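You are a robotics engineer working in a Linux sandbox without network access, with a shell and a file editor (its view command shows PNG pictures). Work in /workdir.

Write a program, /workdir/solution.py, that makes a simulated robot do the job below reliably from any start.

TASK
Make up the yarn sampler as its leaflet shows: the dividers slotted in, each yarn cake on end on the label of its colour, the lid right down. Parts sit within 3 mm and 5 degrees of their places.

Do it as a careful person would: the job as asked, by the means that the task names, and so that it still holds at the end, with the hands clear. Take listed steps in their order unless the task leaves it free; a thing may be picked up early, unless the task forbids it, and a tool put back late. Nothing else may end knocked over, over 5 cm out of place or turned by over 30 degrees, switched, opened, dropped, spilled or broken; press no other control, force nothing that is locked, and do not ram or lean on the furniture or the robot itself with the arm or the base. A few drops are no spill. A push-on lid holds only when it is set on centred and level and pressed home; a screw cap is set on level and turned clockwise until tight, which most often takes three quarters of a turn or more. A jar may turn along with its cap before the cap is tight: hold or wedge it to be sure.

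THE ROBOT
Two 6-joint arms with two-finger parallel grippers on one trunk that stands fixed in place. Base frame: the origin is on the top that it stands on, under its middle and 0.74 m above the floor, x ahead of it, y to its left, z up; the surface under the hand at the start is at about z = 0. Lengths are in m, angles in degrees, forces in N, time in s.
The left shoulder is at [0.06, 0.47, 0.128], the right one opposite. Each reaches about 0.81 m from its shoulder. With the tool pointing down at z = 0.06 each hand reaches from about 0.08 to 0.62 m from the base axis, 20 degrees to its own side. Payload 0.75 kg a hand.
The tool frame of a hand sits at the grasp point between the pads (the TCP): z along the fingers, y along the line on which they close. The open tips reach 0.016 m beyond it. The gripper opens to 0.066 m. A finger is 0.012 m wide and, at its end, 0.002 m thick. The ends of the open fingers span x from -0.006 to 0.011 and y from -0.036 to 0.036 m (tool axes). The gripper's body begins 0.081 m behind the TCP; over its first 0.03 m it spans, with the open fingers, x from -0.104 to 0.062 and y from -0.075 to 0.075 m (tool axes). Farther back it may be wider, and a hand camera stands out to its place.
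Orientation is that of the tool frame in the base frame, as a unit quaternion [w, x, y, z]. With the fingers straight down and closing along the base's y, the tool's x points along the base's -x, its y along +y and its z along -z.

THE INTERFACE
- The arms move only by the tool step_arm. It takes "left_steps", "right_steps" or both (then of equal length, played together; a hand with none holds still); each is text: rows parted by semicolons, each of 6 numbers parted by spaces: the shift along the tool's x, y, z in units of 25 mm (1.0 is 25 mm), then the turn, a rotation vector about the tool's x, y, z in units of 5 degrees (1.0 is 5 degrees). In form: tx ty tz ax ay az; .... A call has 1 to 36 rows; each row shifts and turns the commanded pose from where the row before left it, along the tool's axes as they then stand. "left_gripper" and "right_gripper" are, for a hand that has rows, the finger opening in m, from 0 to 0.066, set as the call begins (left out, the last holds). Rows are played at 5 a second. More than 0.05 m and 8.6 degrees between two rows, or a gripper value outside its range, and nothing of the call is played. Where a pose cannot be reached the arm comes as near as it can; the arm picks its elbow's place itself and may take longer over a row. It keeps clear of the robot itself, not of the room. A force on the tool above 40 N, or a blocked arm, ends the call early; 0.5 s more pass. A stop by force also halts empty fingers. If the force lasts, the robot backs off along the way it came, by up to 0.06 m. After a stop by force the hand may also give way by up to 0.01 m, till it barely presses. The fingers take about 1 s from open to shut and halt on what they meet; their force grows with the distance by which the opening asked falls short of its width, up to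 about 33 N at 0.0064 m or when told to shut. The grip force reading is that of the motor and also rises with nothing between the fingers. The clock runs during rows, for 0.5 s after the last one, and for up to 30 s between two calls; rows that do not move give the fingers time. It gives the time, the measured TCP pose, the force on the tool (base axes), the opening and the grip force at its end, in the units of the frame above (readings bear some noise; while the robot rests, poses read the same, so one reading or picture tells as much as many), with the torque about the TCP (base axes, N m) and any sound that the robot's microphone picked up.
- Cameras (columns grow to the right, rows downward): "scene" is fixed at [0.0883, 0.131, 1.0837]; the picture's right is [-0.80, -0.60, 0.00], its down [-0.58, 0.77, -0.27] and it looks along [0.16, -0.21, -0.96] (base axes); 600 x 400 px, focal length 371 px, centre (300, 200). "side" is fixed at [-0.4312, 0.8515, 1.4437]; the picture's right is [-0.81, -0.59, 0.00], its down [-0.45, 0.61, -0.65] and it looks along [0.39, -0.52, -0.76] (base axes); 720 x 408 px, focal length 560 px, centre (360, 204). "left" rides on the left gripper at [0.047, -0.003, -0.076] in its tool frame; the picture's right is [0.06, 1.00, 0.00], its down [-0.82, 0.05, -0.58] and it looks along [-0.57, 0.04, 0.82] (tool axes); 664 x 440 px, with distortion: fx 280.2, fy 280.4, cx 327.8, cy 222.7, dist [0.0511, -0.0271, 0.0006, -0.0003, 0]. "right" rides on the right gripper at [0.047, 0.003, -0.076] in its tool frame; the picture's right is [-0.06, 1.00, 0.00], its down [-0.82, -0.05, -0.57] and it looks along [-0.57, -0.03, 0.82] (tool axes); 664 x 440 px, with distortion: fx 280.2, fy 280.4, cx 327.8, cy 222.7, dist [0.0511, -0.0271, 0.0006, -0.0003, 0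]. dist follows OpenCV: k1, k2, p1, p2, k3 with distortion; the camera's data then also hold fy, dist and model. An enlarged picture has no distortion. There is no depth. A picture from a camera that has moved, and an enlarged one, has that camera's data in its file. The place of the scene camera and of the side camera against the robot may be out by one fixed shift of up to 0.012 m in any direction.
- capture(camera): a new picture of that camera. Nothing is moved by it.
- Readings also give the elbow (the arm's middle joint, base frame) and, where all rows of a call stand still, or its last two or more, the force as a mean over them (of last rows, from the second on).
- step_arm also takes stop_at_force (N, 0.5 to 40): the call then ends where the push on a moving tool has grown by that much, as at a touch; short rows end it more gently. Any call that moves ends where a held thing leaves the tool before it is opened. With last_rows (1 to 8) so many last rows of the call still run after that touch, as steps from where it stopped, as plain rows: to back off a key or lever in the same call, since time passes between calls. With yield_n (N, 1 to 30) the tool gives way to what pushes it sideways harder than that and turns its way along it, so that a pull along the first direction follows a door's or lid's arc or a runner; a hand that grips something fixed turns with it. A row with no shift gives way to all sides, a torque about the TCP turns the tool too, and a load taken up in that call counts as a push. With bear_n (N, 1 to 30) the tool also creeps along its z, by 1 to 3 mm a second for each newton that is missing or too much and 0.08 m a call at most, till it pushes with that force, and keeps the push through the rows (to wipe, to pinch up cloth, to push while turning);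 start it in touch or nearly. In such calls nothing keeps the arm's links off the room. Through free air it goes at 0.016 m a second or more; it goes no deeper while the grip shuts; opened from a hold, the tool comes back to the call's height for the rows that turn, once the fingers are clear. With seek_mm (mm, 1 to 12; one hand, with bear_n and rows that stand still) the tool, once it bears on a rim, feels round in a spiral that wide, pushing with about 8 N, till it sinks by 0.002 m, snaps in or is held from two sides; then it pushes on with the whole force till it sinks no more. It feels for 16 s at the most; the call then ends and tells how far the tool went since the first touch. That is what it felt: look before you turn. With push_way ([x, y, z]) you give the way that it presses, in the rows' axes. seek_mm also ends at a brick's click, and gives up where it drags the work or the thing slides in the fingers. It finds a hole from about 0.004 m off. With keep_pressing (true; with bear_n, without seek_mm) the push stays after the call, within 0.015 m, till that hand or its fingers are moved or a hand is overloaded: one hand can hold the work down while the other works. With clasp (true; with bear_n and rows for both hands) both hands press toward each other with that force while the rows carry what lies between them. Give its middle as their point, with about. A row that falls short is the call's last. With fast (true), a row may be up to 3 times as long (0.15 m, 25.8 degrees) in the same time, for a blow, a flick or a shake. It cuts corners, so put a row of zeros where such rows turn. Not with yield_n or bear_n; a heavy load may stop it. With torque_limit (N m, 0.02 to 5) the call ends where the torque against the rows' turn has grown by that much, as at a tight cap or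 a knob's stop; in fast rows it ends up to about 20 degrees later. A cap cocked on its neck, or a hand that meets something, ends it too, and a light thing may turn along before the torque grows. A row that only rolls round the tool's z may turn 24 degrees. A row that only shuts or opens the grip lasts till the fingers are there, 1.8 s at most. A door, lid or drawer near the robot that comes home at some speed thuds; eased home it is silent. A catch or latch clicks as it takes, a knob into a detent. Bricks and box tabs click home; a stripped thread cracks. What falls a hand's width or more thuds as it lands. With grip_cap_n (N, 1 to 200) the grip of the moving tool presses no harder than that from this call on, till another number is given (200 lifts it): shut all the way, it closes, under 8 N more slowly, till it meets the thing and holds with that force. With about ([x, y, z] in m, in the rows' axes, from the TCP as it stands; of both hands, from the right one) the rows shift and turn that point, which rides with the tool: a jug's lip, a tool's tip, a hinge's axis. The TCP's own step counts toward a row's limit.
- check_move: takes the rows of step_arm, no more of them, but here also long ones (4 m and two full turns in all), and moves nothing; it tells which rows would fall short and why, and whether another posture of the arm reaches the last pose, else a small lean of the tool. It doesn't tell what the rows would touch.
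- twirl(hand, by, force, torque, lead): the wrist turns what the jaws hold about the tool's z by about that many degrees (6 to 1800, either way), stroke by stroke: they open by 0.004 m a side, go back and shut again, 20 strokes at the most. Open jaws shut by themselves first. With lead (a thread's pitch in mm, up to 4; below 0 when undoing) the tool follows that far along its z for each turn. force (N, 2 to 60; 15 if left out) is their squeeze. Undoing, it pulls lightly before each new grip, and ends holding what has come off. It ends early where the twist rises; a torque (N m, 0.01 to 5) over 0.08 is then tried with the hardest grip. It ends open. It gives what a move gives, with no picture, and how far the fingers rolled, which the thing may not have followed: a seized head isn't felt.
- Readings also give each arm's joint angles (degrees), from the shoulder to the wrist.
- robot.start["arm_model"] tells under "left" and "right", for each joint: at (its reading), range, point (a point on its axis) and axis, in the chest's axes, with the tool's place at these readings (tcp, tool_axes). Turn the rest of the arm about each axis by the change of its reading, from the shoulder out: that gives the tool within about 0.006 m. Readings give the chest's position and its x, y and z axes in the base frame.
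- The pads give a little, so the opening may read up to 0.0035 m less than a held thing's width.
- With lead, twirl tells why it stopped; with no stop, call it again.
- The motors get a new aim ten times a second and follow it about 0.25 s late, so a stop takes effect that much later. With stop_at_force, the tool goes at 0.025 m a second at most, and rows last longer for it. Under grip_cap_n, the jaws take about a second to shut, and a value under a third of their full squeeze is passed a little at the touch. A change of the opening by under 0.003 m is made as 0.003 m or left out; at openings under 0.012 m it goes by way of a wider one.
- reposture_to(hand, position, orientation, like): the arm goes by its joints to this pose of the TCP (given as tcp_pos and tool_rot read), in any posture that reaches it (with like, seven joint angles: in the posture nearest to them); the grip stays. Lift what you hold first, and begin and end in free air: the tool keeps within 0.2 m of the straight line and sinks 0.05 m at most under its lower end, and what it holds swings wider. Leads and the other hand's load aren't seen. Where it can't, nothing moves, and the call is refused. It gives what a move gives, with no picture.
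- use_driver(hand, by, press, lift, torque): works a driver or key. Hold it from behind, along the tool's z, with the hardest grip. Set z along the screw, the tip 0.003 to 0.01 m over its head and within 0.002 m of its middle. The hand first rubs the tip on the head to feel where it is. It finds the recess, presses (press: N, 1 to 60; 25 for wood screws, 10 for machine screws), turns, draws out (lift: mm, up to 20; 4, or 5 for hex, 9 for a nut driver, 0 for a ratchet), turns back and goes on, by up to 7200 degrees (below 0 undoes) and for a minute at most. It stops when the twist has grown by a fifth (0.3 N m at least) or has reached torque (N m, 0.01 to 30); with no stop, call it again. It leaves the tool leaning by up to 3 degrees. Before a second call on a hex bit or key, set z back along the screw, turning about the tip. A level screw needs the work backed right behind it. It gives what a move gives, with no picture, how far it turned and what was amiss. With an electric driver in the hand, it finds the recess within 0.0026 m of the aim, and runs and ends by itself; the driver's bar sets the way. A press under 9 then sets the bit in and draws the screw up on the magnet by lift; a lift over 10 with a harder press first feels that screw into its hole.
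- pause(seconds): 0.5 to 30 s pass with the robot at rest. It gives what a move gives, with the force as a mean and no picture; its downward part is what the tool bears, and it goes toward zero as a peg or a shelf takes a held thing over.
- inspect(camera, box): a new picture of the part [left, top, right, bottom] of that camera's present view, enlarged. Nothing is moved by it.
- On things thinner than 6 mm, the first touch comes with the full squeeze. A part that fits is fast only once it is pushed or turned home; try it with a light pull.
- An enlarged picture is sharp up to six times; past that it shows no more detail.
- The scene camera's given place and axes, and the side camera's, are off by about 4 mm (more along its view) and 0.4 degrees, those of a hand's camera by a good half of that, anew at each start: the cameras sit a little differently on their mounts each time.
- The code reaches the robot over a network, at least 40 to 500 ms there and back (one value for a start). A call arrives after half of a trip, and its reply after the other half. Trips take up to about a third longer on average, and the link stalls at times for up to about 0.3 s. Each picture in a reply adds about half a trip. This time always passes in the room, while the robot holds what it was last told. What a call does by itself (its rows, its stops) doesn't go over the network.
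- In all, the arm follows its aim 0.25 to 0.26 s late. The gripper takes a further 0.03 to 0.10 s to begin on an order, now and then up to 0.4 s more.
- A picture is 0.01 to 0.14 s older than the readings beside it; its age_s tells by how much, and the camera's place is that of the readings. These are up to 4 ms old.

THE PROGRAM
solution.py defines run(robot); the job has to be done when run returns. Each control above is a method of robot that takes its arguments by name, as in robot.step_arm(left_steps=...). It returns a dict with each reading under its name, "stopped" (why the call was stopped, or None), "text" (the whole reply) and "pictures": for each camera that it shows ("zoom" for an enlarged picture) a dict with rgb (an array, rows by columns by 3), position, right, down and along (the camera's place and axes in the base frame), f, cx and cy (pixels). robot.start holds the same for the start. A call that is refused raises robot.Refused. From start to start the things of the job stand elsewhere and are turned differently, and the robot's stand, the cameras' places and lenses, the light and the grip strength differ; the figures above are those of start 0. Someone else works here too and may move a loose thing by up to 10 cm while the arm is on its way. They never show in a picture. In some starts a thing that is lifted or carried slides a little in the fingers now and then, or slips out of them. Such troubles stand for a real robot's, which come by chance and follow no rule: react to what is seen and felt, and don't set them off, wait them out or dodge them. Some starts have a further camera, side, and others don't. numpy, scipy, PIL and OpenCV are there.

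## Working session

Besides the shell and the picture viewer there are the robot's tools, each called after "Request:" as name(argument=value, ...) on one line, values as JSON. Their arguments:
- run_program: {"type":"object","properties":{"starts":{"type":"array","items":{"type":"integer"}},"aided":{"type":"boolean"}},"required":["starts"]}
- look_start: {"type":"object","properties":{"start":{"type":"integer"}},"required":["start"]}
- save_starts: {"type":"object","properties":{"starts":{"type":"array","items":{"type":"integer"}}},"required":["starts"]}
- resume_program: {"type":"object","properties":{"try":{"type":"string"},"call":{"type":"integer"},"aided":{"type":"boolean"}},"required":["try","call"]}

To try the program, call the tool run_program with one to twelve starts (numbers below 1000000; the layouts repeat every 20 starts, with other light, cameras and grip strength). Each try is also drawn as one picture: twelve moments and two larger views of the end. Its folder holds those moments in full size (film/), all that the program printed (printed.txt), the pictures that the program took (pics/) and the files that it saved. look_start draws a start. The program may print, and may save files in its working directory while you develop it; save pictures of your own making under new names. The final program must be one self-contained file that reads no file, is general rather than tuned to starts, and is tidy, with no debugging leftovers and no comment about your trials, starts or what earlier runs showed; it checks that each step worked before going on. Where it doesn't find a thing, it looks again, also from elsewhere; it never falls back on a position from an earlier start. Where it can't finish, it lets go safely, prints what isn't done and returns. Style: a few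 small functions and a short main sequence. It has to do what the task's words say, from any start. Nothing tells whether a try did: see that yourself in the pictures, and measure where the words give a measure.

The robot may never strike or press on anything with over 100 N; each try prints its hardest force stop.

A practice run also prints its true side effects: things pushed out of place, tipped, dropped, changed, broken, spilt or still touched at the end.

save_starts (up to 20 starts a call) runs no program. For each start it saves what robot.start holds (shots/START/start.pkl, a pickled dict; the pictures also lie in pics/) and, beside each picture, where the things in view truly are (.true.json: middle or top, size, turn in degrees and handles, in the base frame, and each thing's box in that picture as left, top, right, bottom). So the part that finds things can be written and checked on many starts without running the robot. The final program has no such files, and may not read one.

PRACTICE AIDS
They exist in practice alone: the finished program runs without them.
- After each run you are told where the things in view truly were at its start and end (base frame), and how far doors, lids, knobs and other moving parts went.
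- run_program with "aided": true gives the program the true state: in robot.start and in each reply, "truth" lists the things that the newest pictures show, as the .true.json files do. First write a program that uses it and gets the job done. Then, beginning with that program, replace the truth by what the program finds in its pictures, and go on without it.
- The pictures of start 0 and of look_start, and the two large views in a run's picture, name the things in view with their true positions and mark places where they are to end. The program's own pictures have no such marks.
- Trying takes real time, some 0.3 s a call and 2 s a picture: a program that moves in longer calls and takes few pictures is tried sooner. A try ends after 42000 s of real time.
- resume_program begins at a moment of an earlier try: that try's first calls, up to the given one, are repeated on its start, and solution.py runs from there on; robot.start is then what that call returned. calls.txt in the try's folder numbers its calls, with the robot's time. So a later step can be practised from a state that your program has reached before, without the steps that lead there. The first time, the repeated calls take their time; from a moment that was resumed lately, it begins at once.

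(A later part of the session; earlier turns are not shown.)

```bash
cd /workdir && ls && cat mk.sh && wc -l src/*.py && cat src/a_base.py src/b_view.py
```

```text
ba.pkl
ba.py
k1.py
k2.py
k3.py
kin0.py
layouts.txt
lib0.py
mk.sh
mont.py
off.py
pics
runs
shots
shots.py
solution.py
src
src_old
start0
sweep.py
t1.py
t10.py
t2.py
t3.py
t4.py
t5.py
t6.py
t7.py
t8.py
t9.py
v
vis0.py
#!/bin/bash
cd /workdir; cat src/[a-h]_*.py src/dev.py src/$1.py > solution.py; python -m pyflakes solution.py 2>/dev/null; python -c "import ast;ast.parse(open('solution.py').read())"
  117 src/a_base.py
  195 src/b_view.py
  114 src/c_find.py
  213 src/d_arm.py
   32 src/dev.py
   88 src/e_bench.py
  131 src/f_divider.py
   11 src/g_lid.py
   46 src/x1.py
   25 src/x2.py
   20 src/x3.py
   61 src/x4.py
   40 src/x5.py
   11 src/x6.py
 1104 total
"""Makes up the yarn sampler: pale dividers, dark dividers, nine cakes, lid.

All places are kept in the box's frame: the origin lies on the board under the box's middle, x points
to the row that the leaflet fills first. Poses are 4 x 4 matrices, lengths metres.
"""
import functools
import itertools

import cv2
import numpy as np
from scipy.linalg import block_diag
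from scipy.spatial.transform import Rotation

# The kit's measures.
BOARD = 0.011
BOARD_HALF = np.array([0.17, 0.41])
FLOOR = 0.006
LEDGE = 0.0225
LIP = 0.0344
INSIDE = np.array([0.088, 0.094])
LIP_OUTSIDE = np.array([0.0902, 0.0962])
OUTSIDE = np.array([0.0965, 0.1025])
PITCH = np.array([0.060, 0.064])
LABEL_RADIUS = 0.0209
DIVIDER_LENGTH = {"pale": 0.187, "dark": 0.175}
DIVIDER_HEIGHT = 0.032
DIVIDER_THICKNESS = 0.004
CAKE_RADIUS = 0.025
CAKE_HEIGHT = 0.044
LID_HEIGHT = 0.0383
LID_WALL = 0.0036
KNOB_RADIUS = 0.0118
KNOB_TOP = 0.059

# The widest opening, the middle of the pads in the tool's frame, and a height clear of all parts.
OPEN = 0.066
PADS = np.array([0.001, 0, 0.009])
CRUISE = 0.105
# Half the size of the area round the box in which parts are sought.
AREA = (0.19, 0.46)

# Each yarn's cell, in the leaflet's order, and its tint as (log red/green, log blue/green).
YARNS = {
    "red": ((1, 1), (1.26, 0.13)), "orange": ((1, 0), (0.62, -0.70)), "yellow": ((1, -1), (0.21, -1.17)),
    "green": ((0, 1), (-0.43, -0.55)), "teal": ((0, 0), (-1.06, 0.08)), "blue": ((0, -1), (-0.44, 0.57)),
    "purple": ((-1, 1), (0.43, 0.75)), "pink": ((-1, 0), (0.47, 0.18)), "cream": ((-1, -1), (0.07, -0.14)),
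}
GROUND_TINT = (-0.08, 0.05)
WOOD_TINT = (0.10, -0.18)
BROWN_TINT = (0.26, -0.14)

inv = np.linalg.inv
norm = np.linalg.norm


class Setback(Exception):
    """A step did not work out as it should."""


# ---------------------------------------------------------------- poses

def pose(position=(0, 0, 0), rotation=np.eye(3)):
    result = np.eye(4)
    result[:3, :3], result[:3, 3] = rotation, position
    return result


def shift(x=0.0, y=0.0, z=0.0):
    return pose((x, y, z))


def turn(axis, degrees):
    return pose(rotation=Rotation.from_euler(axis, degrees, degrees=True).as_matrix())


def from_step(step):
    """The pose of a shift and a rotation vector."""
    return pose(step[:3], cv2.Rodrigues(np.array(step[3:6], float))[0])


def to_step(frame):
    return np.r_[frame[:3, 3], Rotation.from_matrix(frame[:3, :3]).as_rotvec()]


def from_axes(position, axes):
    u, _, v = np.linalg.svd(np.transpose(axes))
    return pose(position, u @ v)


def carry(frame, points):
    return np.asarray(points) @ frame[:3, :3].T + frame[:3, 3]


def heading(vector):
    return np.degrees(np.arctan2(vector[1], vector[0]))


def wrap(degrees, period=360.0):
    return (degrees + period / 2) % period - period / 2


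def pointing_down(position, yaw, lean=0.0):
    """A tool pose: the camera faces along yaw and the fingertips lean that way."""
    return shift(*position) @ turn("z", yaw) @ turn("y", 180 - lean)


def adjoint(frame):
    """Turns a small step in a frame's own axes into the same step about the origin."""
    rotation = frame[:3, :3]
    return np.block([[rotation, np.cross(frame[:3, 3], rotation.T).T], [np.zeros((3, 3)), rotation]])


def spread(metres, degrees):
    """The covariance of a pose step."""
    return np.diag(np.r_[np.broadcast_to(metres, 3), np.radians(np.broadcast_to(degrees, 3))] ** 2)


# ---------------------------------------------------------------- pictures

class View:
    """A picture with its camera. `given` is the camera's reported pose, `pose` its pose in the box's frame."""

    def __init__(self, picture):
        self.rgb = np.ascontiguousarray(picture["rgb"])
        self.image = cv2.GaussianBlur(self.rgb.astype(np.float32), (0, 0), 0.7)
        self.given = from_axes(picture["position"], [picture["right"], picture["down"], picture["along"]])
        self.pose = self.given
        self.focal = np.array([picture["f"], picture.get("fy", picture["f"])])
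        self.centre = np.array([picture["cx"], picture["cy"]]) - 0.5
        self.lens = np.array(picture.get("dist", np.zeros(5)), float)
        self.size = np.array(self.rgb.shape[1::-1])

    def project(self, points):
        local = (np.asarray(points) - self.pose[:3, 3]) @ self.pose[:3, :3]
        x, y = np.moveaxis(local[..., :2] / np.maximum(local[..., 2:], 1e-3), -1, 0)
        k1, k2, p1, p2 = self.lens[:4]
        r2 = np.minimum(x * x + y * y, 2.4)
        gain = 1 + k1 * r2 + k2 * r2 * r2
        bent = [x * gain + 2 * p1 * x * y + p2 * (r2 + 2 * x * x), y * gain + p1 * (r2 + 2 * y * y) + 2 * p2 * x * y]
        return np.stack(bent, -1) * self.focal + self.centre

    def shows(self, pixels, margin=3):
        return np.all((pixels >= margin) & (pixels < self.size - margin), -1)

    def frame_round(self, points):
        """The part of the picture to enlarge so that it holds the points."""
        pixels = self.project(points)
        half = self.size / 2 * np.clip(np.max(np.ptp(pixels, axis=0) / self.size), 1 / 6, 0.95)
        middle = np.clip((pixels.min(0) + pixels.max(0)) / 2, half, self.size - half)
        return np.round(np.r_[middle - half, middle + half]).tolist()

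    def tint(self):
        """Log colour ratios for each pixel, with the camera's colour cast taken out."""
        logs = np.log(self.image + 4)
        ratios = logs[..., [0, 2]] - logs[..., [1]]
        grey = (norm(ratios, axis=2) < 0.22) & (self.image.min(2) > 45) & (self.image.max(2) < 245)
        return ratios - (np.median(ratios[grey], 0) - np.float32([-0.05, 0.02]) if grey.sum() > 3000 else 0)

    def matches(self, points, tint):
        """For each point, how well it agrees with the tint and whether it is seen at all, from 0 to 1."""
        pixels = self.project(points)
        seen = np.float32(sample(self.image, pixels).max(-1) > 26)
        off = np.sum((sample(self.tint, pixels) - tint) ** 2, -1) / (0.07 + 0.22 * norm(tint)) ** 2
        return np.float32(np.stack([seen * np.exp(-off / 2), seen], -1))


def sample(image, pixels):
    """The image's values at an array of pixel positions; 0 outside of it."""
    flat = np.clip(pixels, -9, 9999).astype(np.float32).reshape(-1, 2)
    padded = np.resize(flat, (len(flat) // 1024 + 1, 1024, 2))
    values = cv2.remap(image, padded[..., 0], padded[..., 1], cv2.INTER_LINEAR)
    return values.reshape(-1, *image.shape[2:])[:len(flat)].reshape(*pixels.shape[:-1], *image.shape[2:])


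# ---------------------------------------------------------------- shapes and their fit to pictures

WIDE_REACHES = (10, 8, 8, 6, 6, 4, 4, 3, 2)


def line(start, end, spacing=0.004):
    """Samples of a straight edge: rows of a point and the edge's direction."""
    start, along = np.array(start, float), np.subtract(end, start)
    count = max(2, int(norm(along) / spacing))
    return np.array([[*(start + along * (i + 0.5) / count), *(along / norm(along))] for i in range(count)])


def circle(middle, radius, count=32):
    angles = np.linspace(0, 2 * np.pi, count, endpoint=False)
    outward = np.c_[np.cos(angles), np.sin(angles), 0 * angles]
    return np.c_[middle + radius * outward, np.cross((0, 0, 1), outward)]


def corners(half, z):
    return [(sx * half[0], sy * half[1], z) for sx, sy in ((1, 1), (-1, 1), (-1, -1), (1, -1))]


def rectangle(half, z):
    points = corners(half, z)
    return np.vstack([line(a, b) for a, b in zip(points, points[1:] + points[:1])])


def uprights(half, low, high):
    return np.vstack([line(a, b, 0.002) for a, b in zip(corners(half, low), corners(half, high))])


def block(low, high):
    """A solid that hides what lies behind it, as its middle's pose and its half sizes."""
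    return shift(*np.add(low, high) / 2), np.abs(np.subtract(high, low)) / 2


def walls(inner, outer, low, high):
    along_x = [block((-outer[0], s * inner[1], low), (outer[0], s * outer[1], high)) for s in (1, -1)]
    along_y = [block((s * inner[0], -outer[1], low), (s * outer[0], outer[1], high)) for s in (1, -1)]
    return along_x + along_y


class Shape:
    """Edges that show in pictures and the solids that may hide them."""

    def __init__(self, edges=(), solids=()):
        self.edges, self.solids = np.vstack([np.zeros((0, 6)), *edges]), list(solids)

    def __add__(self, other):
        return Shape([self.edges, other.edges], self.solids + other.solids)

    def at(self, frame):
        edges = np.c_[carry(frame, self.edges[:, :3]), self.edges[:, 3:] @ frame[:3, :3].T]
        return Shape([edges], [(frame @ middle, half) for middle, half in self.solids])


def hidden(points, eye, solids):
    """Which of the points have a solid between them and the eye."""
    result = np.zeros(len(points), bool)
    for middle, half in solids:
        starts, end = carry(inv(middle), points), carry(inv(middle), eye)
        rays = np.where(np.abs(end - starts) < 1e-9, 1e-9, end - starts)
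        faces = np.array([(sign * (half - 0.0002) - starts) / rays for sign in (1, -1)])
        enter, leave = faces.min(0).max(1), faces.max(0).min(1)
        result |= (enter < leave) & (leave > 0) & (enter < 1)
    return result


def seen_edges(view, shape, frame, others):
    """The shape's points that the view may show, with their pixels and the edges' normals there."""
    placed = shape.at(frame)
    points, along = placed.edges[:, :3], placed.edges[:, 3:]
    pixels = view.project(points)
    tangents = view.project(points + 1e-4 * along) - pixels
    normals = tangents[:, ::-1] * (1, -1) / (norm(tangents, axis=1, keepdims=True) + 1e-12)
    keep = view.shows(pixels) & ~hidden(points, view.pose[:3, 3], placed.solids + list(others))
    return shape.edges[keep, :3], pixels[keep], normals[keep]


def edge_profiles(view, pixels, normals, reach):
    """How sharply the colour changes across each edge sample, every half pixel out to reach."""
    offsets = np.arange(-np.ceil(reach) - 1, np.ceil(reach) + 1.1, 0.5)
    across = pixels[:, None] + offsets[:, None] * normals[:, None]
    tangents = (normals[:, ::-1] * (1, -1))[:, None]
    colours = sum(sample(view.image, across + k * tangents) for k in (-1, 0, 1)) / 3
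    change = norm(colours[:, 2:] - colours[:, :-2], axis=2)
    clear = (colours.max(2) > 22) & view.shows(across, 1)
    clear = cv2.erode(clear.astype(np.uint8), np.ones((1, 7), np.uint8))[:, 1:-1] if len(clear) else clear[:, 1:-1]
    return offsets[1:-1], change * clear


def nearest_edges(view, pixels, normals, reach):
    """For each edge sample, how far off the likeliest edge lies in pixels, and whether there is one."""
    offsets, change = edge_profiles(view, pixels, normals, reach)
    before, here, after = change[:, :-2], change[:, 1:-1], change[:, 2:]
    peaks = (here >= before) & (here > after) & (here > 4) & (before > 0) & (after > 0)
    merit = peaks * here / (here + 15) * np.exp(-(offsets[1:-1] / reach) ** 2)
    best = np.arange(len(pixels)), merit.argmax(1)
    fraction = (before - after)[best] / np.minimum((before - 2 * here + after)[best], -1e-6)
    return offsets[1:-1][best[1]] + 0.25 * fraction, peaks[best]


def edge_slopes(view, points, frame, normals):
    """How many pixels each edge sample moves across its edge for each part of a pose step."""
    moved = np.array([view.project(carry(frame @ from_step(step), points)) for step in 1e-5 * np.eye(6)])
    return ((moved - view.project(carry(frame, points))) * normals).sum(2).T / 1e-5


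def fit(views, shape, expected, doubt, others=(), start=None, reaches=(4, 3, 2, 2, 1.5)):
    """Lays a shape on its edges in the views. Returns its pose, that pose's covariance and the share of
    its edges that were found."""
    frame = expected if start is None else start
    for reach in reaches:
        weight = inv(doubt)
        pull = weight @ to_step(inv(frame) @ expected)
        found = total = 0
        for view in views:
            points, pixels, normals = seen_edges(view, shape, frame, others)
            off, valid = nearest_edges(view, pixels, normals, reach)
            slopes = edge_slopes(view, points, frame, normals)
            trust = valid / (1 + (off / (0.35 * reach)) ** 2) ** 2 / 2
            weight = weight + slopes.T @ (slopes * trust[:, None])
            pull = pull + slopes.T @ (off * trust)
            found += np.sum(valid & (np.abs(off) < 0.8))
            total += np.sum(valid | (sample(view.image, pixels).max(1) > 35))
        frame = frame @ from_step(np.linalg.solve(weight, pull))
    return frame, inv(weight), found / max(total, 30)


def best_fit(views, shape, expected, doubt, others=(), tries=24):
    """The best of fits begun from poses all round the expected one."""
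    steps = np.random.default_rng(0).multivariate_normal(np.zeros(6), doubt, tries) * (np.arange(tries) > 0)[:, None]
    fits = [fit(views, shape, expected, doubt, others, expected @ from_step(step), (10, 7, 5, 3, 2)) for step in steps]
    start = max(fits, key=lambda result: result[2])[0]
    return fit(views, shape, expected, doubt, others, start, (2, 1.5, 1.5))
```

```bash
cd /workdir && cat src/c_find.py src/d_arm.py
```

```text
# ---------------------------------------------------------------- finding the parts

def level_grid(middle, half, z, cell):
    xs, ys = (m + cell * np.arange(-round(h / cell), round(h / cell) + 1) for m, h in zip(middle, half))
    return np.stack(np.meshgrid(xs, ys, [z], indexing="ij"), -1)[:, :, 0]


def disc_mean(values, radius):
    """The mean of a map over a disc round each of its cells."""
    reach = np.arange(-int(radius), int(radius) + 1)
    disc = (np.hypot(*np.meshgrid(reach, reach)) <= radius).astype(np.float32)
    return cv2.filter2D(values, -1, disc / disc.sum(), borderType=cv2.BORDER_CONSTANT)


def peaks_of(score, grid, apart, least):
    """The indices of a map's local peaks, the highest first."""
    size = 2 * int(apart / (grid[1, 0, 0] - grid[0, 0, 0])) + 1
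    peaks = (score == cv2.dilate(score, np.ones((size, size), np.uint8))) & (score > least)
    return sorted(zip(*np.nonzero(peaks)), key=lambda peak: -score[peak])


def search(views, marks, middle, half, yaws, ground=0.0):
    """Searches a level area for a thing's marks, which are discs of a radius and tint at given points.
    Returns the likely poses, the best first."""
    cell, border = 0.002, 75
    area, layers, scores = level_grid(middle, half, ground, cell), [], []
    for points, radius, tint in marks:
        grid = level_grid(middle, np.add(half, border * cell), ground + points[0][2], cell)
        layers.append(disc_mean(sum(view.matches(grid, tint) for view in views), radius / cell))
    for yaw in yaws:
        shares = []
        for (points, _, _), layer in zip(marks, layers):
            steps = np.round(carry(turn("z", yaw), points)[:, :2] / cell).astype(int) + border
            mean = sum(layer[i:i + area.shape[0], j:j + area.shape[1]] for i, j in steps) / len(steps)
            shares.append(0.02 + (mean[..., 0] + 0.02) / (mean[..., 1] + 0.1))
        scores.append(np.prod(shares, 0) ** (1 / len(marks)))
    best = np.argmax(scores, 0)
    return [shift(*area[peak]) @ turn("z", yaws[best[peak]]) for peak in peaks_of(np.max(scores, 0), area, 0.03, 0.35)]


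def cell_of(yarn):
    return np.r_[PITCH * YARNS[yarn][0], FLOOR]


def label_marks():
    return [([cell_of(yarn)], LABEL_RADIUS, 0.72 * np.array(YARNS[yarn][1])) for yarn in YARNS if yarn != "cream"]


def box_shape(rims=True):
    labels = [circle(cell_of(yarn), LABEL_RADIUS) for yarn in YARNS]
    rims = [rectangle(INSIDE, LIP), rectangle(LIP_OUTSIDE, LIP), rectangle(OUTSIDE, LEDGE)] if rims else []
    return Shape(labels + rims, walls(INSIDE, LIP_OUTSIDE, 0, LIP) + walls(INSIDE, OUTSIDE, 0, LEDGE))


def divider_marks(kind):
    end, tint = DIVIDER_LENGTH[kind] / 2, WOOD_TINT if kind == "pale" else BROWN_TINT
    strip = line((-end, 0, DIVIDER_HEIGHT), (end, 0, DIVIDER_HEIGHT), 0.008)[:, :3]
    beyond = [(side * (end + 0.008), 0, DIVIDER_HEIGHT) for side in (1, -1)]
    beside = np.vstack([strip[::2] + (0, side, 0) for side in (0.014, -0.014)])
    return [(part, 0, tint) for part in np.array_split(strip, 3)] + [([*beyond * 6, *beside], 0.002, GROUND_TINT)]


def divider_shape(kind):
    """A divider lies along x, its origin in the middle of its lower edge."""
    half = (DIVIDER_LENGTH[kind] / 2, DIVIDER_THICKNESS / 2)
    notch, mouth = (PITCH[1] / 2, DIVIDER_HEIGHT - 0.002) if kind == "pale" else (PITCH[0] / 2, 0.002)
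    sides = [line((x + dx, y, DIVIDER_HEIGHT / 2), (x + dx, y, mouth), 0.002)
             for x in (notch, -notch) for dx in (0.0024, -0.0024) for y in (half[1], -half[1])]
    edges = [rectangle(half, 0), rectangle(half, DIVIDER_HEIGHT), uprights(half, 0, DIVIDER_HEIGHT), *sides]
    return Shape(edges, [block((-half[0], -half[1], 0), (*half, DIVIDER_HEIGHT))])


def lid_marks():
    frame = rectangle(OUTSIDE - LID_WALL / 2, LID_HEIGHT)[::4, :3]
    pane = rectangle(OUTSIDE / 2, LID_HEIGHT)[::8, :3]
    return [(frame, 0.001, WOOD_TINT), ([(0, 0, KNOB_TOP - 0.003)], 0.009, BROWN_TINT), (pane, 0.004, GROUND_TINT)]


def lid_shape():
    inner = OUTSIDE - LID_WALL
    edges = [rectangle(OUTSIDE, LID_HEIGHT), rectangle(inner, LID_HEIGHT), rectangle(OUTSIDE, 0),
             uprights(OUTSIDE, 0, LID_HEIGHT)]
    return Shape(edges, walls(inner, OUTSIDE, 0, LID_HEIGHT))


def swirl(view, grid, cell):
    """How much the picture round each point of the grid looks like a cake's end: a round dimple from
    which the strands wind outward."""
    grey = np.log(sample(view.image, view.project(grid)).max(-1) + 8)
    slope = np.gradient(grey, axis=0) + 1j * np.gradient(grey, axis=1)
    grain = slope ** 2 / (np.abs(slope) ** 2 + (30 * cell) ** 2)
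    offsets = level_grid((0, 0), (0.019, 0.019), 0, cell) @ (1, 1j, 0)
    radius = np.abs(offsets)
    weight = 3 * ((radius > 0.007) & (radius < 0.0095)) + 1j * ((radius > 0.012) & (radius < 0.019))
    pattern = weight * np.exp(2j * np.angle(offsets)) / np.abs(weight).sum()
    return cv2.filter2D(grain.real, -1, pattern.real) + cv2.filter2D(grain.imag, -1, pattern.imag)


def find_cakes(views, middle, half, ground=0.0):
    """The cakes that stand on end in a level area: the middle of each one's foot, by its yarn."""
    cell = 0.001 if max(half) > 0.02 else 0.0004
    grid = level_grid(middle, np.add(half, 0.02), ground + CAKE_HEIGHT - 0.0005, cell)
    score = np.max([swirl(view, grid, cell) for view in views], 0)
    cakes = {}
    for top in (grid[peak] for peak in peaks_of(score, grid, 0.02, 0.25)):
        ring = circle(top, 0.013)[:, :3]
        view = min(views, key=lambda view: norm(view.project(top) - view.size / 2))
        tint = np.median(sample(view.tint, view.project(ring)), 0)
        yarn = min(YARNS, key=lambda yarn: norm(tint - YARNS[yarn][1]))
        if norm(tint - YARNS[yarn][1]) < 0.15 + 0.3 * norm(tint) and np.all(np.abs(top[:2] - middle[:2]) < half):
            cakes.setdefault(yarn, np.r_[top[:2], ground])
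    return cakes


# ---------------------------------------------------------------- arms

class Arm:
    """One arm. It learns from its camera where the tool truly is, and steers each joint through the
    play that friction leaves between command and reading."""

    JOINTS = [0, 1, 3, 4, 5, 6]

    def __init__(self, robot, side):
        self.robot, self.side, self.sign = robot, side, 1 if side == "left" else -1
        start = robot.start
        model = start["arm_model"][side]
        chest = from_axes(start["chest position"], start["chest axes"])
        self.home = np.radians(model["at"])[self.JOINTS]
        self.limits = np.radians(model["range"])[self.JOINTS]
        self.pivots = carry(chest, np.array(model["point"])[self.JOINTS])
        axes = np.array(model["axis"])[self.JOINTS] @ chest[:3, :3].T
        self.axes = axes / norm(axes, axis=1, keepdims=True)
        self.home_tool = chest @ from_axes(model["tcp"], model["tool_axes"])
        self.take(start)
        self.aim = self.looked_from = self.joints
        self.play = np.radians([0.5, 1.1, 0.4, 0.15, 0.25, 0.5])
        self.low = -self.play / 2
        # What the camera teaches: joint offsets, the camera's mount, the robot's place, and the doubt of all three.
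        self.offsets = np.zeros(6)
        self.mount = inv(self.tool_at(self.joints, np.eye(4))) @ View(start["pictures"][side]).given
        self.base = np.eye(4)
        self.doubt = block_diag(np.diag(np.radians([2, 2, 2, 3, 3, 3]) ** 2), spread(0.0025, 0.3),
                                spread((0.012, 0.012, 0.002), (0.05, 0.05, 0.6)))

    def take(self, reply):
        """Takes in a reply; the joint and pose readings together tell the joints better than either alone."""
        self.reply, self.width = reply, reply[self.side + "_gripper_width"]
        rotation = Rotation.from_quat(np.roll(reply[self.side + "_tool_rot"], -1)).as_matrix()
        joints = np.radians(reply[self.side + "_joint angles"])[self.JOINTS]
        tool, screws = self.chain(joints)
        slopes = adjoint(inv(tool)) @ screws
        gain = slopes.T @ inv(slopes @ slopes.T + spread(0.00012, 0.06) / np.radians(0.035) ** 2)
        self.joints = joints + gain @ to_step(inv(tool) @ pose(reply[self.side + "_tcp_pos"], rotation))

    def chain(self, joints):
        """The tool's pose in the robot's frame, and each joint's screw axis there."""
        frame, screws = np.eye(4), []
        for pivot, axis, angle in zip(self.pivots, self.axes, joints - self.home):
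            screws.append((carry(frame, pivot), frame[:3, :3] @ axis))
            rotation = cv2.Rodrigues(axis * angle)[0]
            frame = frame @ pose(pivot - rotation @ pivot, rotation)
        pivots, axes = np.transpose(screws, (1, 0, 2))
        return frame @ self.home_tool, np.c_[np.cross(pivots, axes), axes].T

    def solve(self, target, joints):
        for _ in range(40):
            tool, screws = self.chain(joints)
            step = np.linalg.solve(screws.T @ screws + 1e-6 * np.eye(6), screws.T @ to_step(target @ inv(tool)))
            joints = joints + step / max(1.0, np.abs(step).max() / 0.2)
            if np.abs(step).max() < 1e-5:
                break
        return joints

    def tool_at(self, joints, base=None):
        return (self.base if base is None else base) @ self.chain(joints + self.offsets)[0]

    @property
    def tool(self):
        """The tool's true pose in the box's frame."""
        return self.tool_at(self.joints)

    def joints_for(self, tool):
        target = inv(self.base) @ tool
        seeds = [np.r_[waist, 0.3, 1.4, 0, 1.4, roll] for waist in (0, 0.9) for roll in (-2, 0, 2)]
        seed = min(seeds, key=lambda joints: norm(to_step(inv(self.chain(joints)[0]) @ target)))
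        joints = self.solve(target, seed) - self.offsets
        return np.r_[joints[:5], wrap(joints[5], 2 * np.pi)]

    def reaches(self, tool):
        """Whether the arm gets there with its elbow well bent and not swung out behind the shoulder."""
        joints = self.joints_for(tool)
        inside = np.all((joints > self.limits[:, 0] + 0.15) & (joints < self.limits[:, 1] - 0.15))
        easy = joints[2] > np.radians(42) and np.sin(joints[1] + 0.2) * np.sin(abs(joints[0])) > -0.16
        return inside and easy and norm(to_step(inv(self.tool_at(joints)) @ tool)) < 1e-3

    def outward(self, point):
        """The heading from the shoulder to a point."""
        return heading(np.asarray(point)[:2] - carry(self.base, self.pivots[0])[:2])

    def send(self, aims, **options):
        frames = [self.chain(aim)[0] for aim in [self.aim, *aims]]
        steps = [to_step(inv(a) @ b) / np.repeat([0.025, np.radians(5)], 3) for a, b in zip(frames, frames[1:])]
        options[self.side + "_steps"] = ";".join(" ".join("%.6f" % value for value in step) for step in steps)
        self.take(self.robot.step_arm(**options))
        self.aim = self.joints if self.reply["stopped"] else aims[-1]
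        if self.reply["stopped"]:
            raise Setback("the %s arm was %s" % (self.side, self.reply["stopped"]))

    def follow(self, path, free=True):
        """Leads the joints along a path, each command ahead of its joint by that joint's play. In free
        air, where the joints come to rest tells more about that play."""
        aims, aim, previous, way = [], self.aim, self.joints, np.zeros(6)
        for joints in path:
            moving = np.abs(joints - previous) > np.radians(0.02)
            way = np.where(moving, np.sign(joints - previous), way)
            lag = self.low + self.play * (way < 0)
            if not aims:
                aims.append(np.where(moving, aim + 0.7 * (previous - lag - aim), aim))
            aim, previous = np.where(moving, joints - lag, aim), np.where(moving, joints, previous)
            aims.append(aim)
        before = self.joints
        for rows in np.array_split([*aims, aim], len(aims) // 36 + 1):
            self.send(rows)
        if free:
            self.learn_play(np.where(np.sign(self.joints - before) == way, self.joints - before, 0))

    def learn_play(self, moved):
        """A joint that has just moved rests at an end of its play, any other within it."""
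        lag = self.joints - self.aim
        at_end = lag - self.play * (moved < 0)
        self.low = np.where(np.abs(moved) > np.radians(0.12), 0.7 * at_end + 0.3 * self.low, self.low)
        self.low = np.clip(self.low, lag - self.play - 0.001, lag + 0.001)

    def gauge_play(self):
        """Rocks all joints to and fro in free air to see how far the readings trail each way."""
        middle, lags = self.aim, []
        for side in (1, -1) * 3:
            self.send([middle + np.radians(side * part) for part in (0.3, 1.2, 1.7, 2, 2, 2)])
            lags.append(side * (self.aim - self.joints))
        self.play = np.clip(0.6 * 1.8 * np.mean(lags, 0) + 0.4 * self.play, 0, 0.04)
        self.learn_play(-np.ones(6))

    def line(self, start, tool, pace):
        """Joint angles along a straight line to the pose, eased in and out."""
        goal, here = self.joints_for(tool), self.tool_at(start)
        count = np.ceil(1.5 * max(norm(tool[:3, 3] - here[:3, 3]) / pace, np.abs(goal - start).max() / 0.08, 0.5))
        path, joints = [], start + self.offsets
        for part in np.arange(1, count + 1) / count:
            part = part * part * (3 - 2 * part)
            position = here[:3, 3] + part * (tool[:3, 3] - here[:3, 3])
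            rotation = self.tool_at(start + part * (goal - start))[:3, :3]
            joints = self.solve(inv(self.base) @ pose(position, rotation), joints)
            path.append(joints - self.offsets)
        return path

    def move(self, *tools, pace=0.028, free=True):
        path = [self.joints]
        for tool in tools:
            path += self.line(path[-1], tool, pace)
        self.follow(path[1:], free)

    def settle(self, tool, tolerance=0.0008):
        """Moves to the pose and corrects until the readings agree with it."""
        self.move(tool, pace=0.01)
        for _ in range(10):
            miss = to_step(self.tool @ inv(tool) @ shift(*tool[:3, 3])) - np.r_[tool[:3, 3], 0, 0, 0]
            if norm(miss * (1, 1, 0.5, 0.05, 0.05, 0.08)) < tolerance:
                break
            self.follow([self.joints + 0.7 * (self.joints_for(tool) - self.joints)])

    def travel(self, tool, height=CRUISE):
        """Goes up, across and down to the pose."""
        ends = [shift(z=max(0, height - end[2, 3])) @ end for end in (self.tool, tool)]
        self.move(*ends, tool)

    def rest_pose(self):
        return self.base @ pointing_down((0.37, 0.47 * self.sign, 0.26), 0)

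    def unfold(self):
        """Takes a known posture, clear of the board."""
        rest = self.rest_pose()
        joints = self.joints_for(rest)
        self.take(self.robot.reposture_to(
            hand=self.side, position=rest[:3, 3].tolist(), like=np.insert(np.degrees(joints), 2, 0).tolist(),
            orientation=np.roll(Rotation.from_matrix(rest[:3, :3]).as_quat(), 1).tolist()))
        self.aim = joints
        self.learn_play(np.zeros(6))

    def park(self):
        if norm(self.tool[:3, 3] - self.rest_pose()[:3, 3]) > 0.03:
            self.travel(self.rest_pose())

    def grip(self, width, **options):
        self.send([self.aim] * 3, **{self.side + "_gripper": float(np.clip(width, 0, OPEN))}, **options)

    def picture(self, box=None):
        """A new view from the hand's camera, placed by what the arm has learned so far."""
        reply = self.robot.inspect(camera=self.side, box=box) if box else self.robot.capture(camera=self.side)
        view = View(reply["pictures"]["zoom" if box else self.side])
        view.pose = self.tool @ self.mount
        return view

    def locate(self, view, shape, others=(), start=None, reaches=(4, 3, 2, 2, 1.5)):
        """Fits the box in a view of this hand and corrects the arm's model by it. Tells whether it fitted."""
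        self.doubt[:6, :6] += np.diag((np.radians(0.05) + 0.004 * np.abs(self.joints - self.looked_from)) ** 2)
        self.looked_from = self.joints
        screws = adjoint(self.base) @ self.chain(self.joints + self.offsets)[1]
        slopes = np.hstack([screws, adjoint(view.pose), np.eye(6)])
        before = slopes @ self.doubt @ slopes.T
        frame, after, share = fit([view], shape, np.eye(4), before, others, start, reaches)
        print("    locate", self.side, "%.2f" % share, fmt(inv(view.pose) @ inv(frame) @ view.pose))  #dev
        if share > 0.45:
            gain = self.doubt @ slopes.T @ inv(before)
            change = gain @ to_step(inv(frame))
            self.doubt -= gain @ (before - after) @ gain.T
            self.offsets = self.offsets + change[:6]
            self.mount = self.mount @ from_step(change[6:12])
            self.base = from_step(change[12:]) @ self.base
            view.pose = inv(frame) @ view.pose
        return share > 0.45

    def eye_at(self, eye, yaw, lean):
        """The tool pose that puts the camera at a point."""
        tool = pointing_down((0, 0, 0), yaw, lean)
        return shift(*(np.array(eye) - (tool @ self.mount)[:3, 3])) @ tool
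```

```bash
cd /workdir && cat src/e_bench.py src/f_divider.py src/g_lid.py src/dev.py src/x6.py off.py
```

```text
# ---------------------------------------------------------------- the bench

class Bench:
    """Both arms, the scene camera, and the box with what is in it so far."""

    def __init__(self, robot):
        self.robot = robot
        self.arms = [Arm(robot, "left"), Arm(robot, "right")]
        self.box = box_shape()
        self.scene = None

    def other(self, arm):
        return self.arms[arm is self.arms[0]]

    def nearest(self, point):
        """The arms, the one with the shorter way to the point first."""
        return sorted(self.arms, key=lambda arm: norm(carry(arm.base, arm.pivots[0]) - point))

    def clear(self):
        for arm in self.arms:
            arm.park()

    def overhead(self, middle, half):
        """An enlarged view of a level area from the scene camera."""
        box = self.scene.frame_round(np.add(corners(half, LIP), (*middle[:2], 0)))
        view = View(self.robot.inspect(camera="scene", box=box)["pictures"]["zoom"])
        view.pose = self.scene.pose
        return view

    def survey(self):
        """Views of the whole board, with the arms out of the way."""
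        self.clear()
        return [self.overhead((0, y), (AREA[0], 0.17)) for y in (-0.29, 0, 0.29)]

    def find_box(self):
        """Finds the empty box by its labels and sets the scene camera and both arms in its frame."""
        self.scene = View(self.robot.capture(camera="scene")["pictures"]["scene"])
        for place in search([self.scene], label_marks(), (0.35, 0), (0.25, 0.4), np.arange(0, 360, 3), BOARD)[:3]:
            self.scene.pose = inv(place) @ self.scene.given
            view, doubt = self.overhead((0, 0), (0.12, 0.12)), spread(0.011, (0.4, 0.4, 3))
            start = fit([view], box_shape(rims=False), np.eye(4), doubt, reaches=WIDE_REACHES)[0]
            frame, _, share = fit([view], self.box, np.eye(4), doubt, start=start, reaches=(2, 1.5, 1.5))
            if share > 0.6:
                self.scene.pose, place = inv(frame) @ self.scene.pose, place @ frame
                for arm in self.arms:
                    arm.base = inv(shift(*place[:2, 3], BOARD) @ turn("z", heading(place[:3, 0])))
                return
        raise Setback("the box is not in view")

    def calibrate(self, arm):
        """Looks at the empty box with the wrist turned five ways, which tells where the tool truly is."""
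        self.other(arm).park()
        out, fitted = arm.outward((0, 0)), 0
        for back, z, yaw, lean in ((0.08, 0.17, 0, 0), (0.05, 0.11, 80, 0), (0.05, 0.11, -80, 0),
                                   (0.05, 0.1, 0, 20), (0.07, 0.09, 0, -8)):
            arm.move(pointing_down(carry(turn("z", out), (-back, 0, z)), out + yaw, lean))
            if z > 0.15:
                arm.gauge_play()
            view = arm.picture()
            for start in search([view], label_marks(), (0, 0), (0.06, 0.06), np.arange(-12, 13))[:1]:
                start = fit([view], box_shape(rims=False), start, spread(0.02, 5), reaches=WIDE_REACHES)[0]
                fitted += arm.locate(view, self.box, start=start, reaches=(2, 2, 1.5, 1.5))
        if fitted < 4:
            raise Setback("the %s hand's camera does not make out the box" % arm.side)


def ground_under(point):
    """The height of what a loose part stands on: the board, or the table beside it."""
    return 0.0 if np.all(np.abs(point[:2]) < BOARD_HALF) else -BOARD


def covers(place, point):
    """Whether the box or the lid, at that place, covers the point."""
    return np.all(np.abs(carry(inv(place), point)[:2]) < OUTSIDE + 0.008)


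def grasp(point, yaw, lean):
    """The tool pose that has the middle of the pads at the point."""
    return pointing_down(point, yaw, lean) @ shift(*-PADS)


def least_lean(arm, spots):
    """The least lean with which the arm can grasp at each point and yaw, and lift from there; else None."""
    for lean in range(4, 29, 4):
        if all(arm.reaches(shift(z=up) @ grasp(point, yaw, lean)) for point, yaw in spots for up in (0, 0.07)):
            return lean


# ---------------------------------------------------------------- dividers

DIVIDER_GRASP = np.array([0, 0, 0.023])


def slots(kind):
    if kind == "pale":
        return [shift(side * PITCH[0] / 2, 0, FLOOR) @ turn("z", 90) for side in (1, -1)]
    return [shift(0, side * PITCH[1] / 2, FLOOR) for side in (1, -1)]


def facing_out(arm, place):
    """The same place of a divider, with its x pointing away from the arm."""
    return place @ turn("z", 180 * (abs(wrap(heading(place[:3, 0]) - arm.outward(place[:3, 3]))) > 90))


def find_divider(views, kind, middle, half, yaws, least, taken=()):
    """A divider that stands on edge in the area, the one farthest left; else None."""
    found = []
    for place in search(views, divider_marks(kind), middle, half, yaws)[:8]:
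        if not any(covers(other, place[:3, 3]) for other in taken):
            doubt = spread((0.003, 0.002, 0.001), (0.3, 0.3, 1))
            place, _, share = best_fit(views, divider_shape(kind), place, doubt, tries=8)
            print("    divider", kind, fmt(place), "%.2f" % share)  #dev
            found += [place] * int(share > least)
    return max(found[:2], key=lambda place: place[1, 3], default=None)


def fetch_divider(bench, kind, slot):
    """Takes a divider from its holder. Returns the arm and the divider's pose in its tool's frame."""
    views = bench.survey()
    taken = [place for place in (np.eye(4), find_lid(views, (0, 0), AREA)) if place is not None]
    place = find_divider(views, kind, (0, 0), AREA, np.arange(-90, 90, 2), 0.7, taken)
    if place is None:
        raise Setback("no %s divider stands on the board" % kind)
    for arm in bench.nearest(place[:3, 3]):
        ends = [facing_out(arm, end) for end in (place, slot)]
        lean = least_lean(arm, [(carry(end, DIVIDER_GRASP), heading(end[:3, 0])) for end in ends])
        if lean:
            break
    else:
        raise Setback("the %s divider is out of reach" % kind)
    hold, place = grasp(DIVIDER_GRASP, 0, lean), ends[0]
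    arm.travel(shift(z=0.05) @ place @ hold)
    view = arm.picture()
    place = find_divider([view], kind, place[:2, 3], (0.008, 0.008), heading(place[:3, 0]) + np.arange(-2, 3), 0.3)
    note("pick", view=view, place=place, kind=kind)  #dev
    if place is None:
        raise Setback("the %s divider is no longer where it was" % kind)
    arm.grip(0.03)
    arm.settle(place @ hold, 0.0012)
    arm.grip(0, grip_cap_n=200)
    held = np.diag([1, 0, 1, 1]) @ (inv(arm.tool) @ place)[:, 3]
    held = pose(held[:3], inv(hold)[:3, :3])
    print("  picked", kind, arm.side, "lean", lean, "width", arm.width, fmt(hold @ held))  #dev
    arm.move(shift(z=0.03) @ arm.tool, pace=0.008)
    if not 0.001 < arm.width < 0.007:
        raise Setback("the fingers missed the %s divider" % kind)
    return arm, held


def see_divider(bench, arm, kind, expected, doubt):
    """Measures a divider at the box with both hands' cameras."""
    shape, helper = divider_shape(kind), bench.other(arm)
    views, solids = [hand.picture() for hand in (arm, helper)], shape.at(expected).solids
    tool = arm.tool
    for hand, view in zip((arm, helper), views):
        hand.locate(view, bench.box, solids)
    expected = arm.tool @ inv(tool) @ expected
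    views[1] = helper.picture(views[1].frame_round(carry(expected @ np.diag([1.1, 1, 1, 1]), shape.edges[:, :3])))
    place, _, share = best_fit(views, shape, expected, doubt, bench.box.solids)
    print("    seen %.2f" % share, "vs expected", fmt(inv(expected) @ place))  #dev
    note("see", views=views, place=place, kind=kind, expected=expected, solids=bench.box.solids)  #dev
    if share < 0.4:
        raise Setback("the %s divider is not where it should be" % kind)
    return place


def tipped(slot, kind, gap, z, tilt):
    """A divider over its slot with the far end raised, its near foot at z and a gap away from the wall."""
    end = DIVIDER_LENGTH[kind] / 2
    return slot @ shift(gap - end, 0, z - FLOOR) @ turn("y", -tilt) @ shift(end)


def slot_in(bench, arm, kind, slot, held):
    """Sets the divider's near end against the wall, swings the far end in and pushes it down."""
    doubt = spread((0.004, 0.0007, 0.004), (0.5, 3, 0.4))
    for _ in range(5):
        over = tipped(slot, kind, 0.003, LIP + 0.008, 3.5)
        for _ in range(3):
            arm.settle(over @ inv(held))
            place = see_divider(bench, arm, kind, arm.tool @ held, doubt)
            held = inv(arm.tool) @ place
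            print("  over", fmt(inv(over) @ place))  #dev
            if norm(to_step(inv(over) @ place) * (0.6, 1, 0.5, 0.02, 0.06, 0.09)) < 0.0012:
                break
        for gap, z, tilt in ((0.003, LIP - 0.005, 3.5), (-0.0025, LIP - 0.005, 3.5), (-0.0025, LIP - 0.006, 0), (0, FLOOR - 0.004, 0)):
            arm.move(tipped(slot, kind, gap, z, tilt) @ inv(held), pace=0.003, free=gap > 0)
            print("     step", fmt(inv(tipped(slot, kind, gap, z, tilt)) @ arm.tool @ held), arm.reply[arm.side + "_contact_force"])  #dev
        place = see_divider(bench, arm, kind, arm.tool @ held, doubt)
        held = inv(arm.tool) @ place
        print("  down", fmt(inv(slot) @ place))  #dev
        if is_seated(slot, place):
            return
        arm.move(shift(z=LIP + 0.012 - place[2, 3]) @ arm.tool, pace=0.006)
    raise Setback("the %s divider does not go in" % kind)


def is_seated(slot, place):
    return np.all(np.abs(to_step(inv(slot) @ place)) < (0.002, 0.002, 0.0015, 0.07, 0.012, 0.02))


def put_divider(bench, kind, slot):
    arm, held = fetch_divider(bench, kind, slot)
    slot, helper = facing_out(arm, slot), bench.other(arm)
    over = tipped(slot, kind, 0.003, LIP + 0.022, 3.5) @ inv(held)
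    raised = shift(z=over[2, 3] - arm.tool[2, 3]) @ arm.tool
    arm.move(raised, shift(*(over - raised)[:2, 3] / 2) @ raised, over)
    eye, yaw = ((-0.19, 0.15), 35) if kind == "pale" else ((-0.08, 0.22), 70)
    helper.travel(helper.eye_at((eye[0], helper.sign * eye[1], 0.17), -helper.sign * yaw, 42))
    slot_in(bench, arm, kind, slot, held)
    arm.grip(0.014)
    arm.move(shift(z=0.04) @ arm.tool, pace=0.008)
    arm.grip(OPEN)
    place = see_divider(bench, arm, kind, slot, spread(0.001, 0.5))
    print("  released", fmt(inv(slot) @ place))  #dev
    if not is_seated(slot, place):
        raise Setback("the %s divider is not right down" % kind)
    bench.box += divider_shape(kind).at(slot)


# ---------------------------------------------------------------- lid

def find_lid(views, middle, half):
    """The lid's pose, if it lies in the area; else None."""
    for place in search(views, lid_marks(), middle, half, np.arange(-90, 90, 2))[:3]:
        place, _, share = best_fit(views, lid_shape(), place, spread(0.003, (1, 1, 1.5)), tries=6)
        print("    lid", fmt(place), "%.2f" % share)  #dev
        if share > 0.6:
            return place


# ---- development harness
import pickle, time, zlib
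np.set_printoptions(suppress=True, precision=2, linewidth=200)
def fmt(T): return np.r_[T[:3,3]*1e3, np.degrees(to_step(T)[3:])]
NOTES=[]
def note(tag, **data):
    for k,v in data.items():
        if isinstance(v,View): data[k]=pack(v)
        if isinstance(v,list) and v and isinstance(v[0],View): data[k]=[pack(x) for x in v]
    NOTES.append(dict(tag=tag, call=SPY.calls if SPY else 0, truth=SPY.truth if SPY else None, **data))
def pack(v):
    d={k:x for k,x in v.__dict__.items() if k in ('given','pose','focal','centre','lens','size')}; d['png']=cv2.imencode('.png',v.rgb)[1]; d['_view']=1
    return d
SPY=None
class Spy:
    def __init__(s, robot):
        global SPY
        s._r=robot; s.start=robot.start; s.Refused=robot.Refused; s.calls=0; s.truth=robot.start.get('truth'); s.log=[]; SPY=s
    def __getattr__(s, name):
        def call(**kw):
            r=getattr(s._r,name)(**kw); s.calls+=1
            if r.get('truth'): s.truth=r['truth']
            s.log.append((name,kw,{k:v for k,v in r.items() if k not in('pictures','text','truth')}))
            if r.get('stopped'): print('   !! stopped', s.calls, r['stopped'])
            if 'sound' in r.get('text',''): print('   !! sound', s.calls, [l for l in r['text'].split('\n') if 'sound' in l])
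            return r
        return call
def dev_run(body, robot):
    spy=Spy(robot)
    try: body(spy)
    finally:
        pickle.dump(dict(notes=NOTES, log=spy.log, start={k:v for k,v in robot.start.items() if k!='pictures'}), open('notes.pkl','wb'))
def body(robot):
    bench = Bench(robot)
    for arm in bench.arms: arm.unfold()
    bench.find_box()
    for arm in bench.arms: bench.calibrate(arm)
    for kind in ("pale","dark"):
        for slot in slots(kind):
            print("==",kind,robot.calls)
            put_divider(bench,kind,slot)
    bench.clear()
def run(robot): dev_run(body,robot)
# offline helpers
import glob,sys
exec(''.join(open(f).read() for f in sorted(glob.glob('src/[a-h]_*.py'))))
exec(open('src/dev.py').read())
def unpack(d):
    if isinstance(d,list): return [unpack(x) for x in d]
    if not (isinstance(d,dict) and d.get('_view')): return d
    v=View.__new__(View); v.__dict__.update(d); v.rgb=cv2.imdecode(d['png'],1); v.image=cv2.GaussianBlur(v.rgb.astype(np.float32),(0,0),0.7); return v
def loadrun(r):
    D=pickle.load(open(sorted(glob.glob(f'runs/{r}*/notes.pkl'))[-1],'rb'))
    return D
def notes(r,*tags):
    return [{k:unpack(v) for k,v in n.items()} for n in loadrun(r)['notes'] if not tags or n['tag'] in tags]
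def draw(v,shapes=(),sc=1,text='',gain=1):
    im=cv2.resize(np.clip(255*(v.rgb/255.)**(1/gain),0,255).astype(np.uint8),None,fx=sc,fy=sc,interpolation=cv2.INTER_CUBIC if sc>1 else cv2.INTER_AREA).copy()
    for k,(sh,fr,oth) in enumerate(shapes):
        _,px,_=seen_edges(v,sh,fr,oth)
        for p in (px+0.5)*sc-0.5: cv2.circle(im,(int(p[0]*16),int(p[1]*16)),14,[(0,255,0),(255,0,255),(0,255,255),(255,255,0)][k%4],-1,cv2.LINE_AA,4)
    cv2.putText(im,text,(4,16),0,0.5,(255,0,255),1); return im
def show(ims,n,out='v/a.png'):
    h=max(i.shape[0] for i in ims);w=max(i.shape[1] for i in ims)
    M=np.zeros((h*((len(ims)+n-1)//n),w*n,3),np.uint8)
    for k,i in enumerate(ims): M[(k//n)*h:(k//n)*h+i.shape[0],(k%n)*w:(k%n)*w+i.shape[1]]=i
    cv2.imwrite(out,M[...,::-1])
def plot(series,w=260,h=200,yr=None,text=''):
    im=np.full((h,w,3),255,np.uint8); X=np.concatenate([s[0] for s in series]);Y=np.concatenate([s[1] for s in series]); y0,y1=yr or (Y.min(),Y.max())
    f=lambda x,y:(int(8+(x-X.min())/(np.ptp(X)+1e-9)*(w-16)),int(h-8-(y-y0)/(y1-y0+1e-9)*(h-16)))
    for y in np.arange(np.ceil(y0*2)/2,y1,0.5): cv2.line(im,f(X.min(),y),f(X.max(),y),(200,200,200)); cv2.putText(im,'%.1f'%y,f(X.min(),y),0,0.3,(0,0,0))
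    for k,(x,y) in enumerate(series): cv2.polylines(im,[np.array([f(a,b) for a,b in zip(x,y)])],False,[(200,0,0),(0,0,200),(0,150,0)][k%3],1,cv2.LINE_AA)
    cv2.putText(im,text,(40,12),0,0.4,(0,0,0)); return im
```

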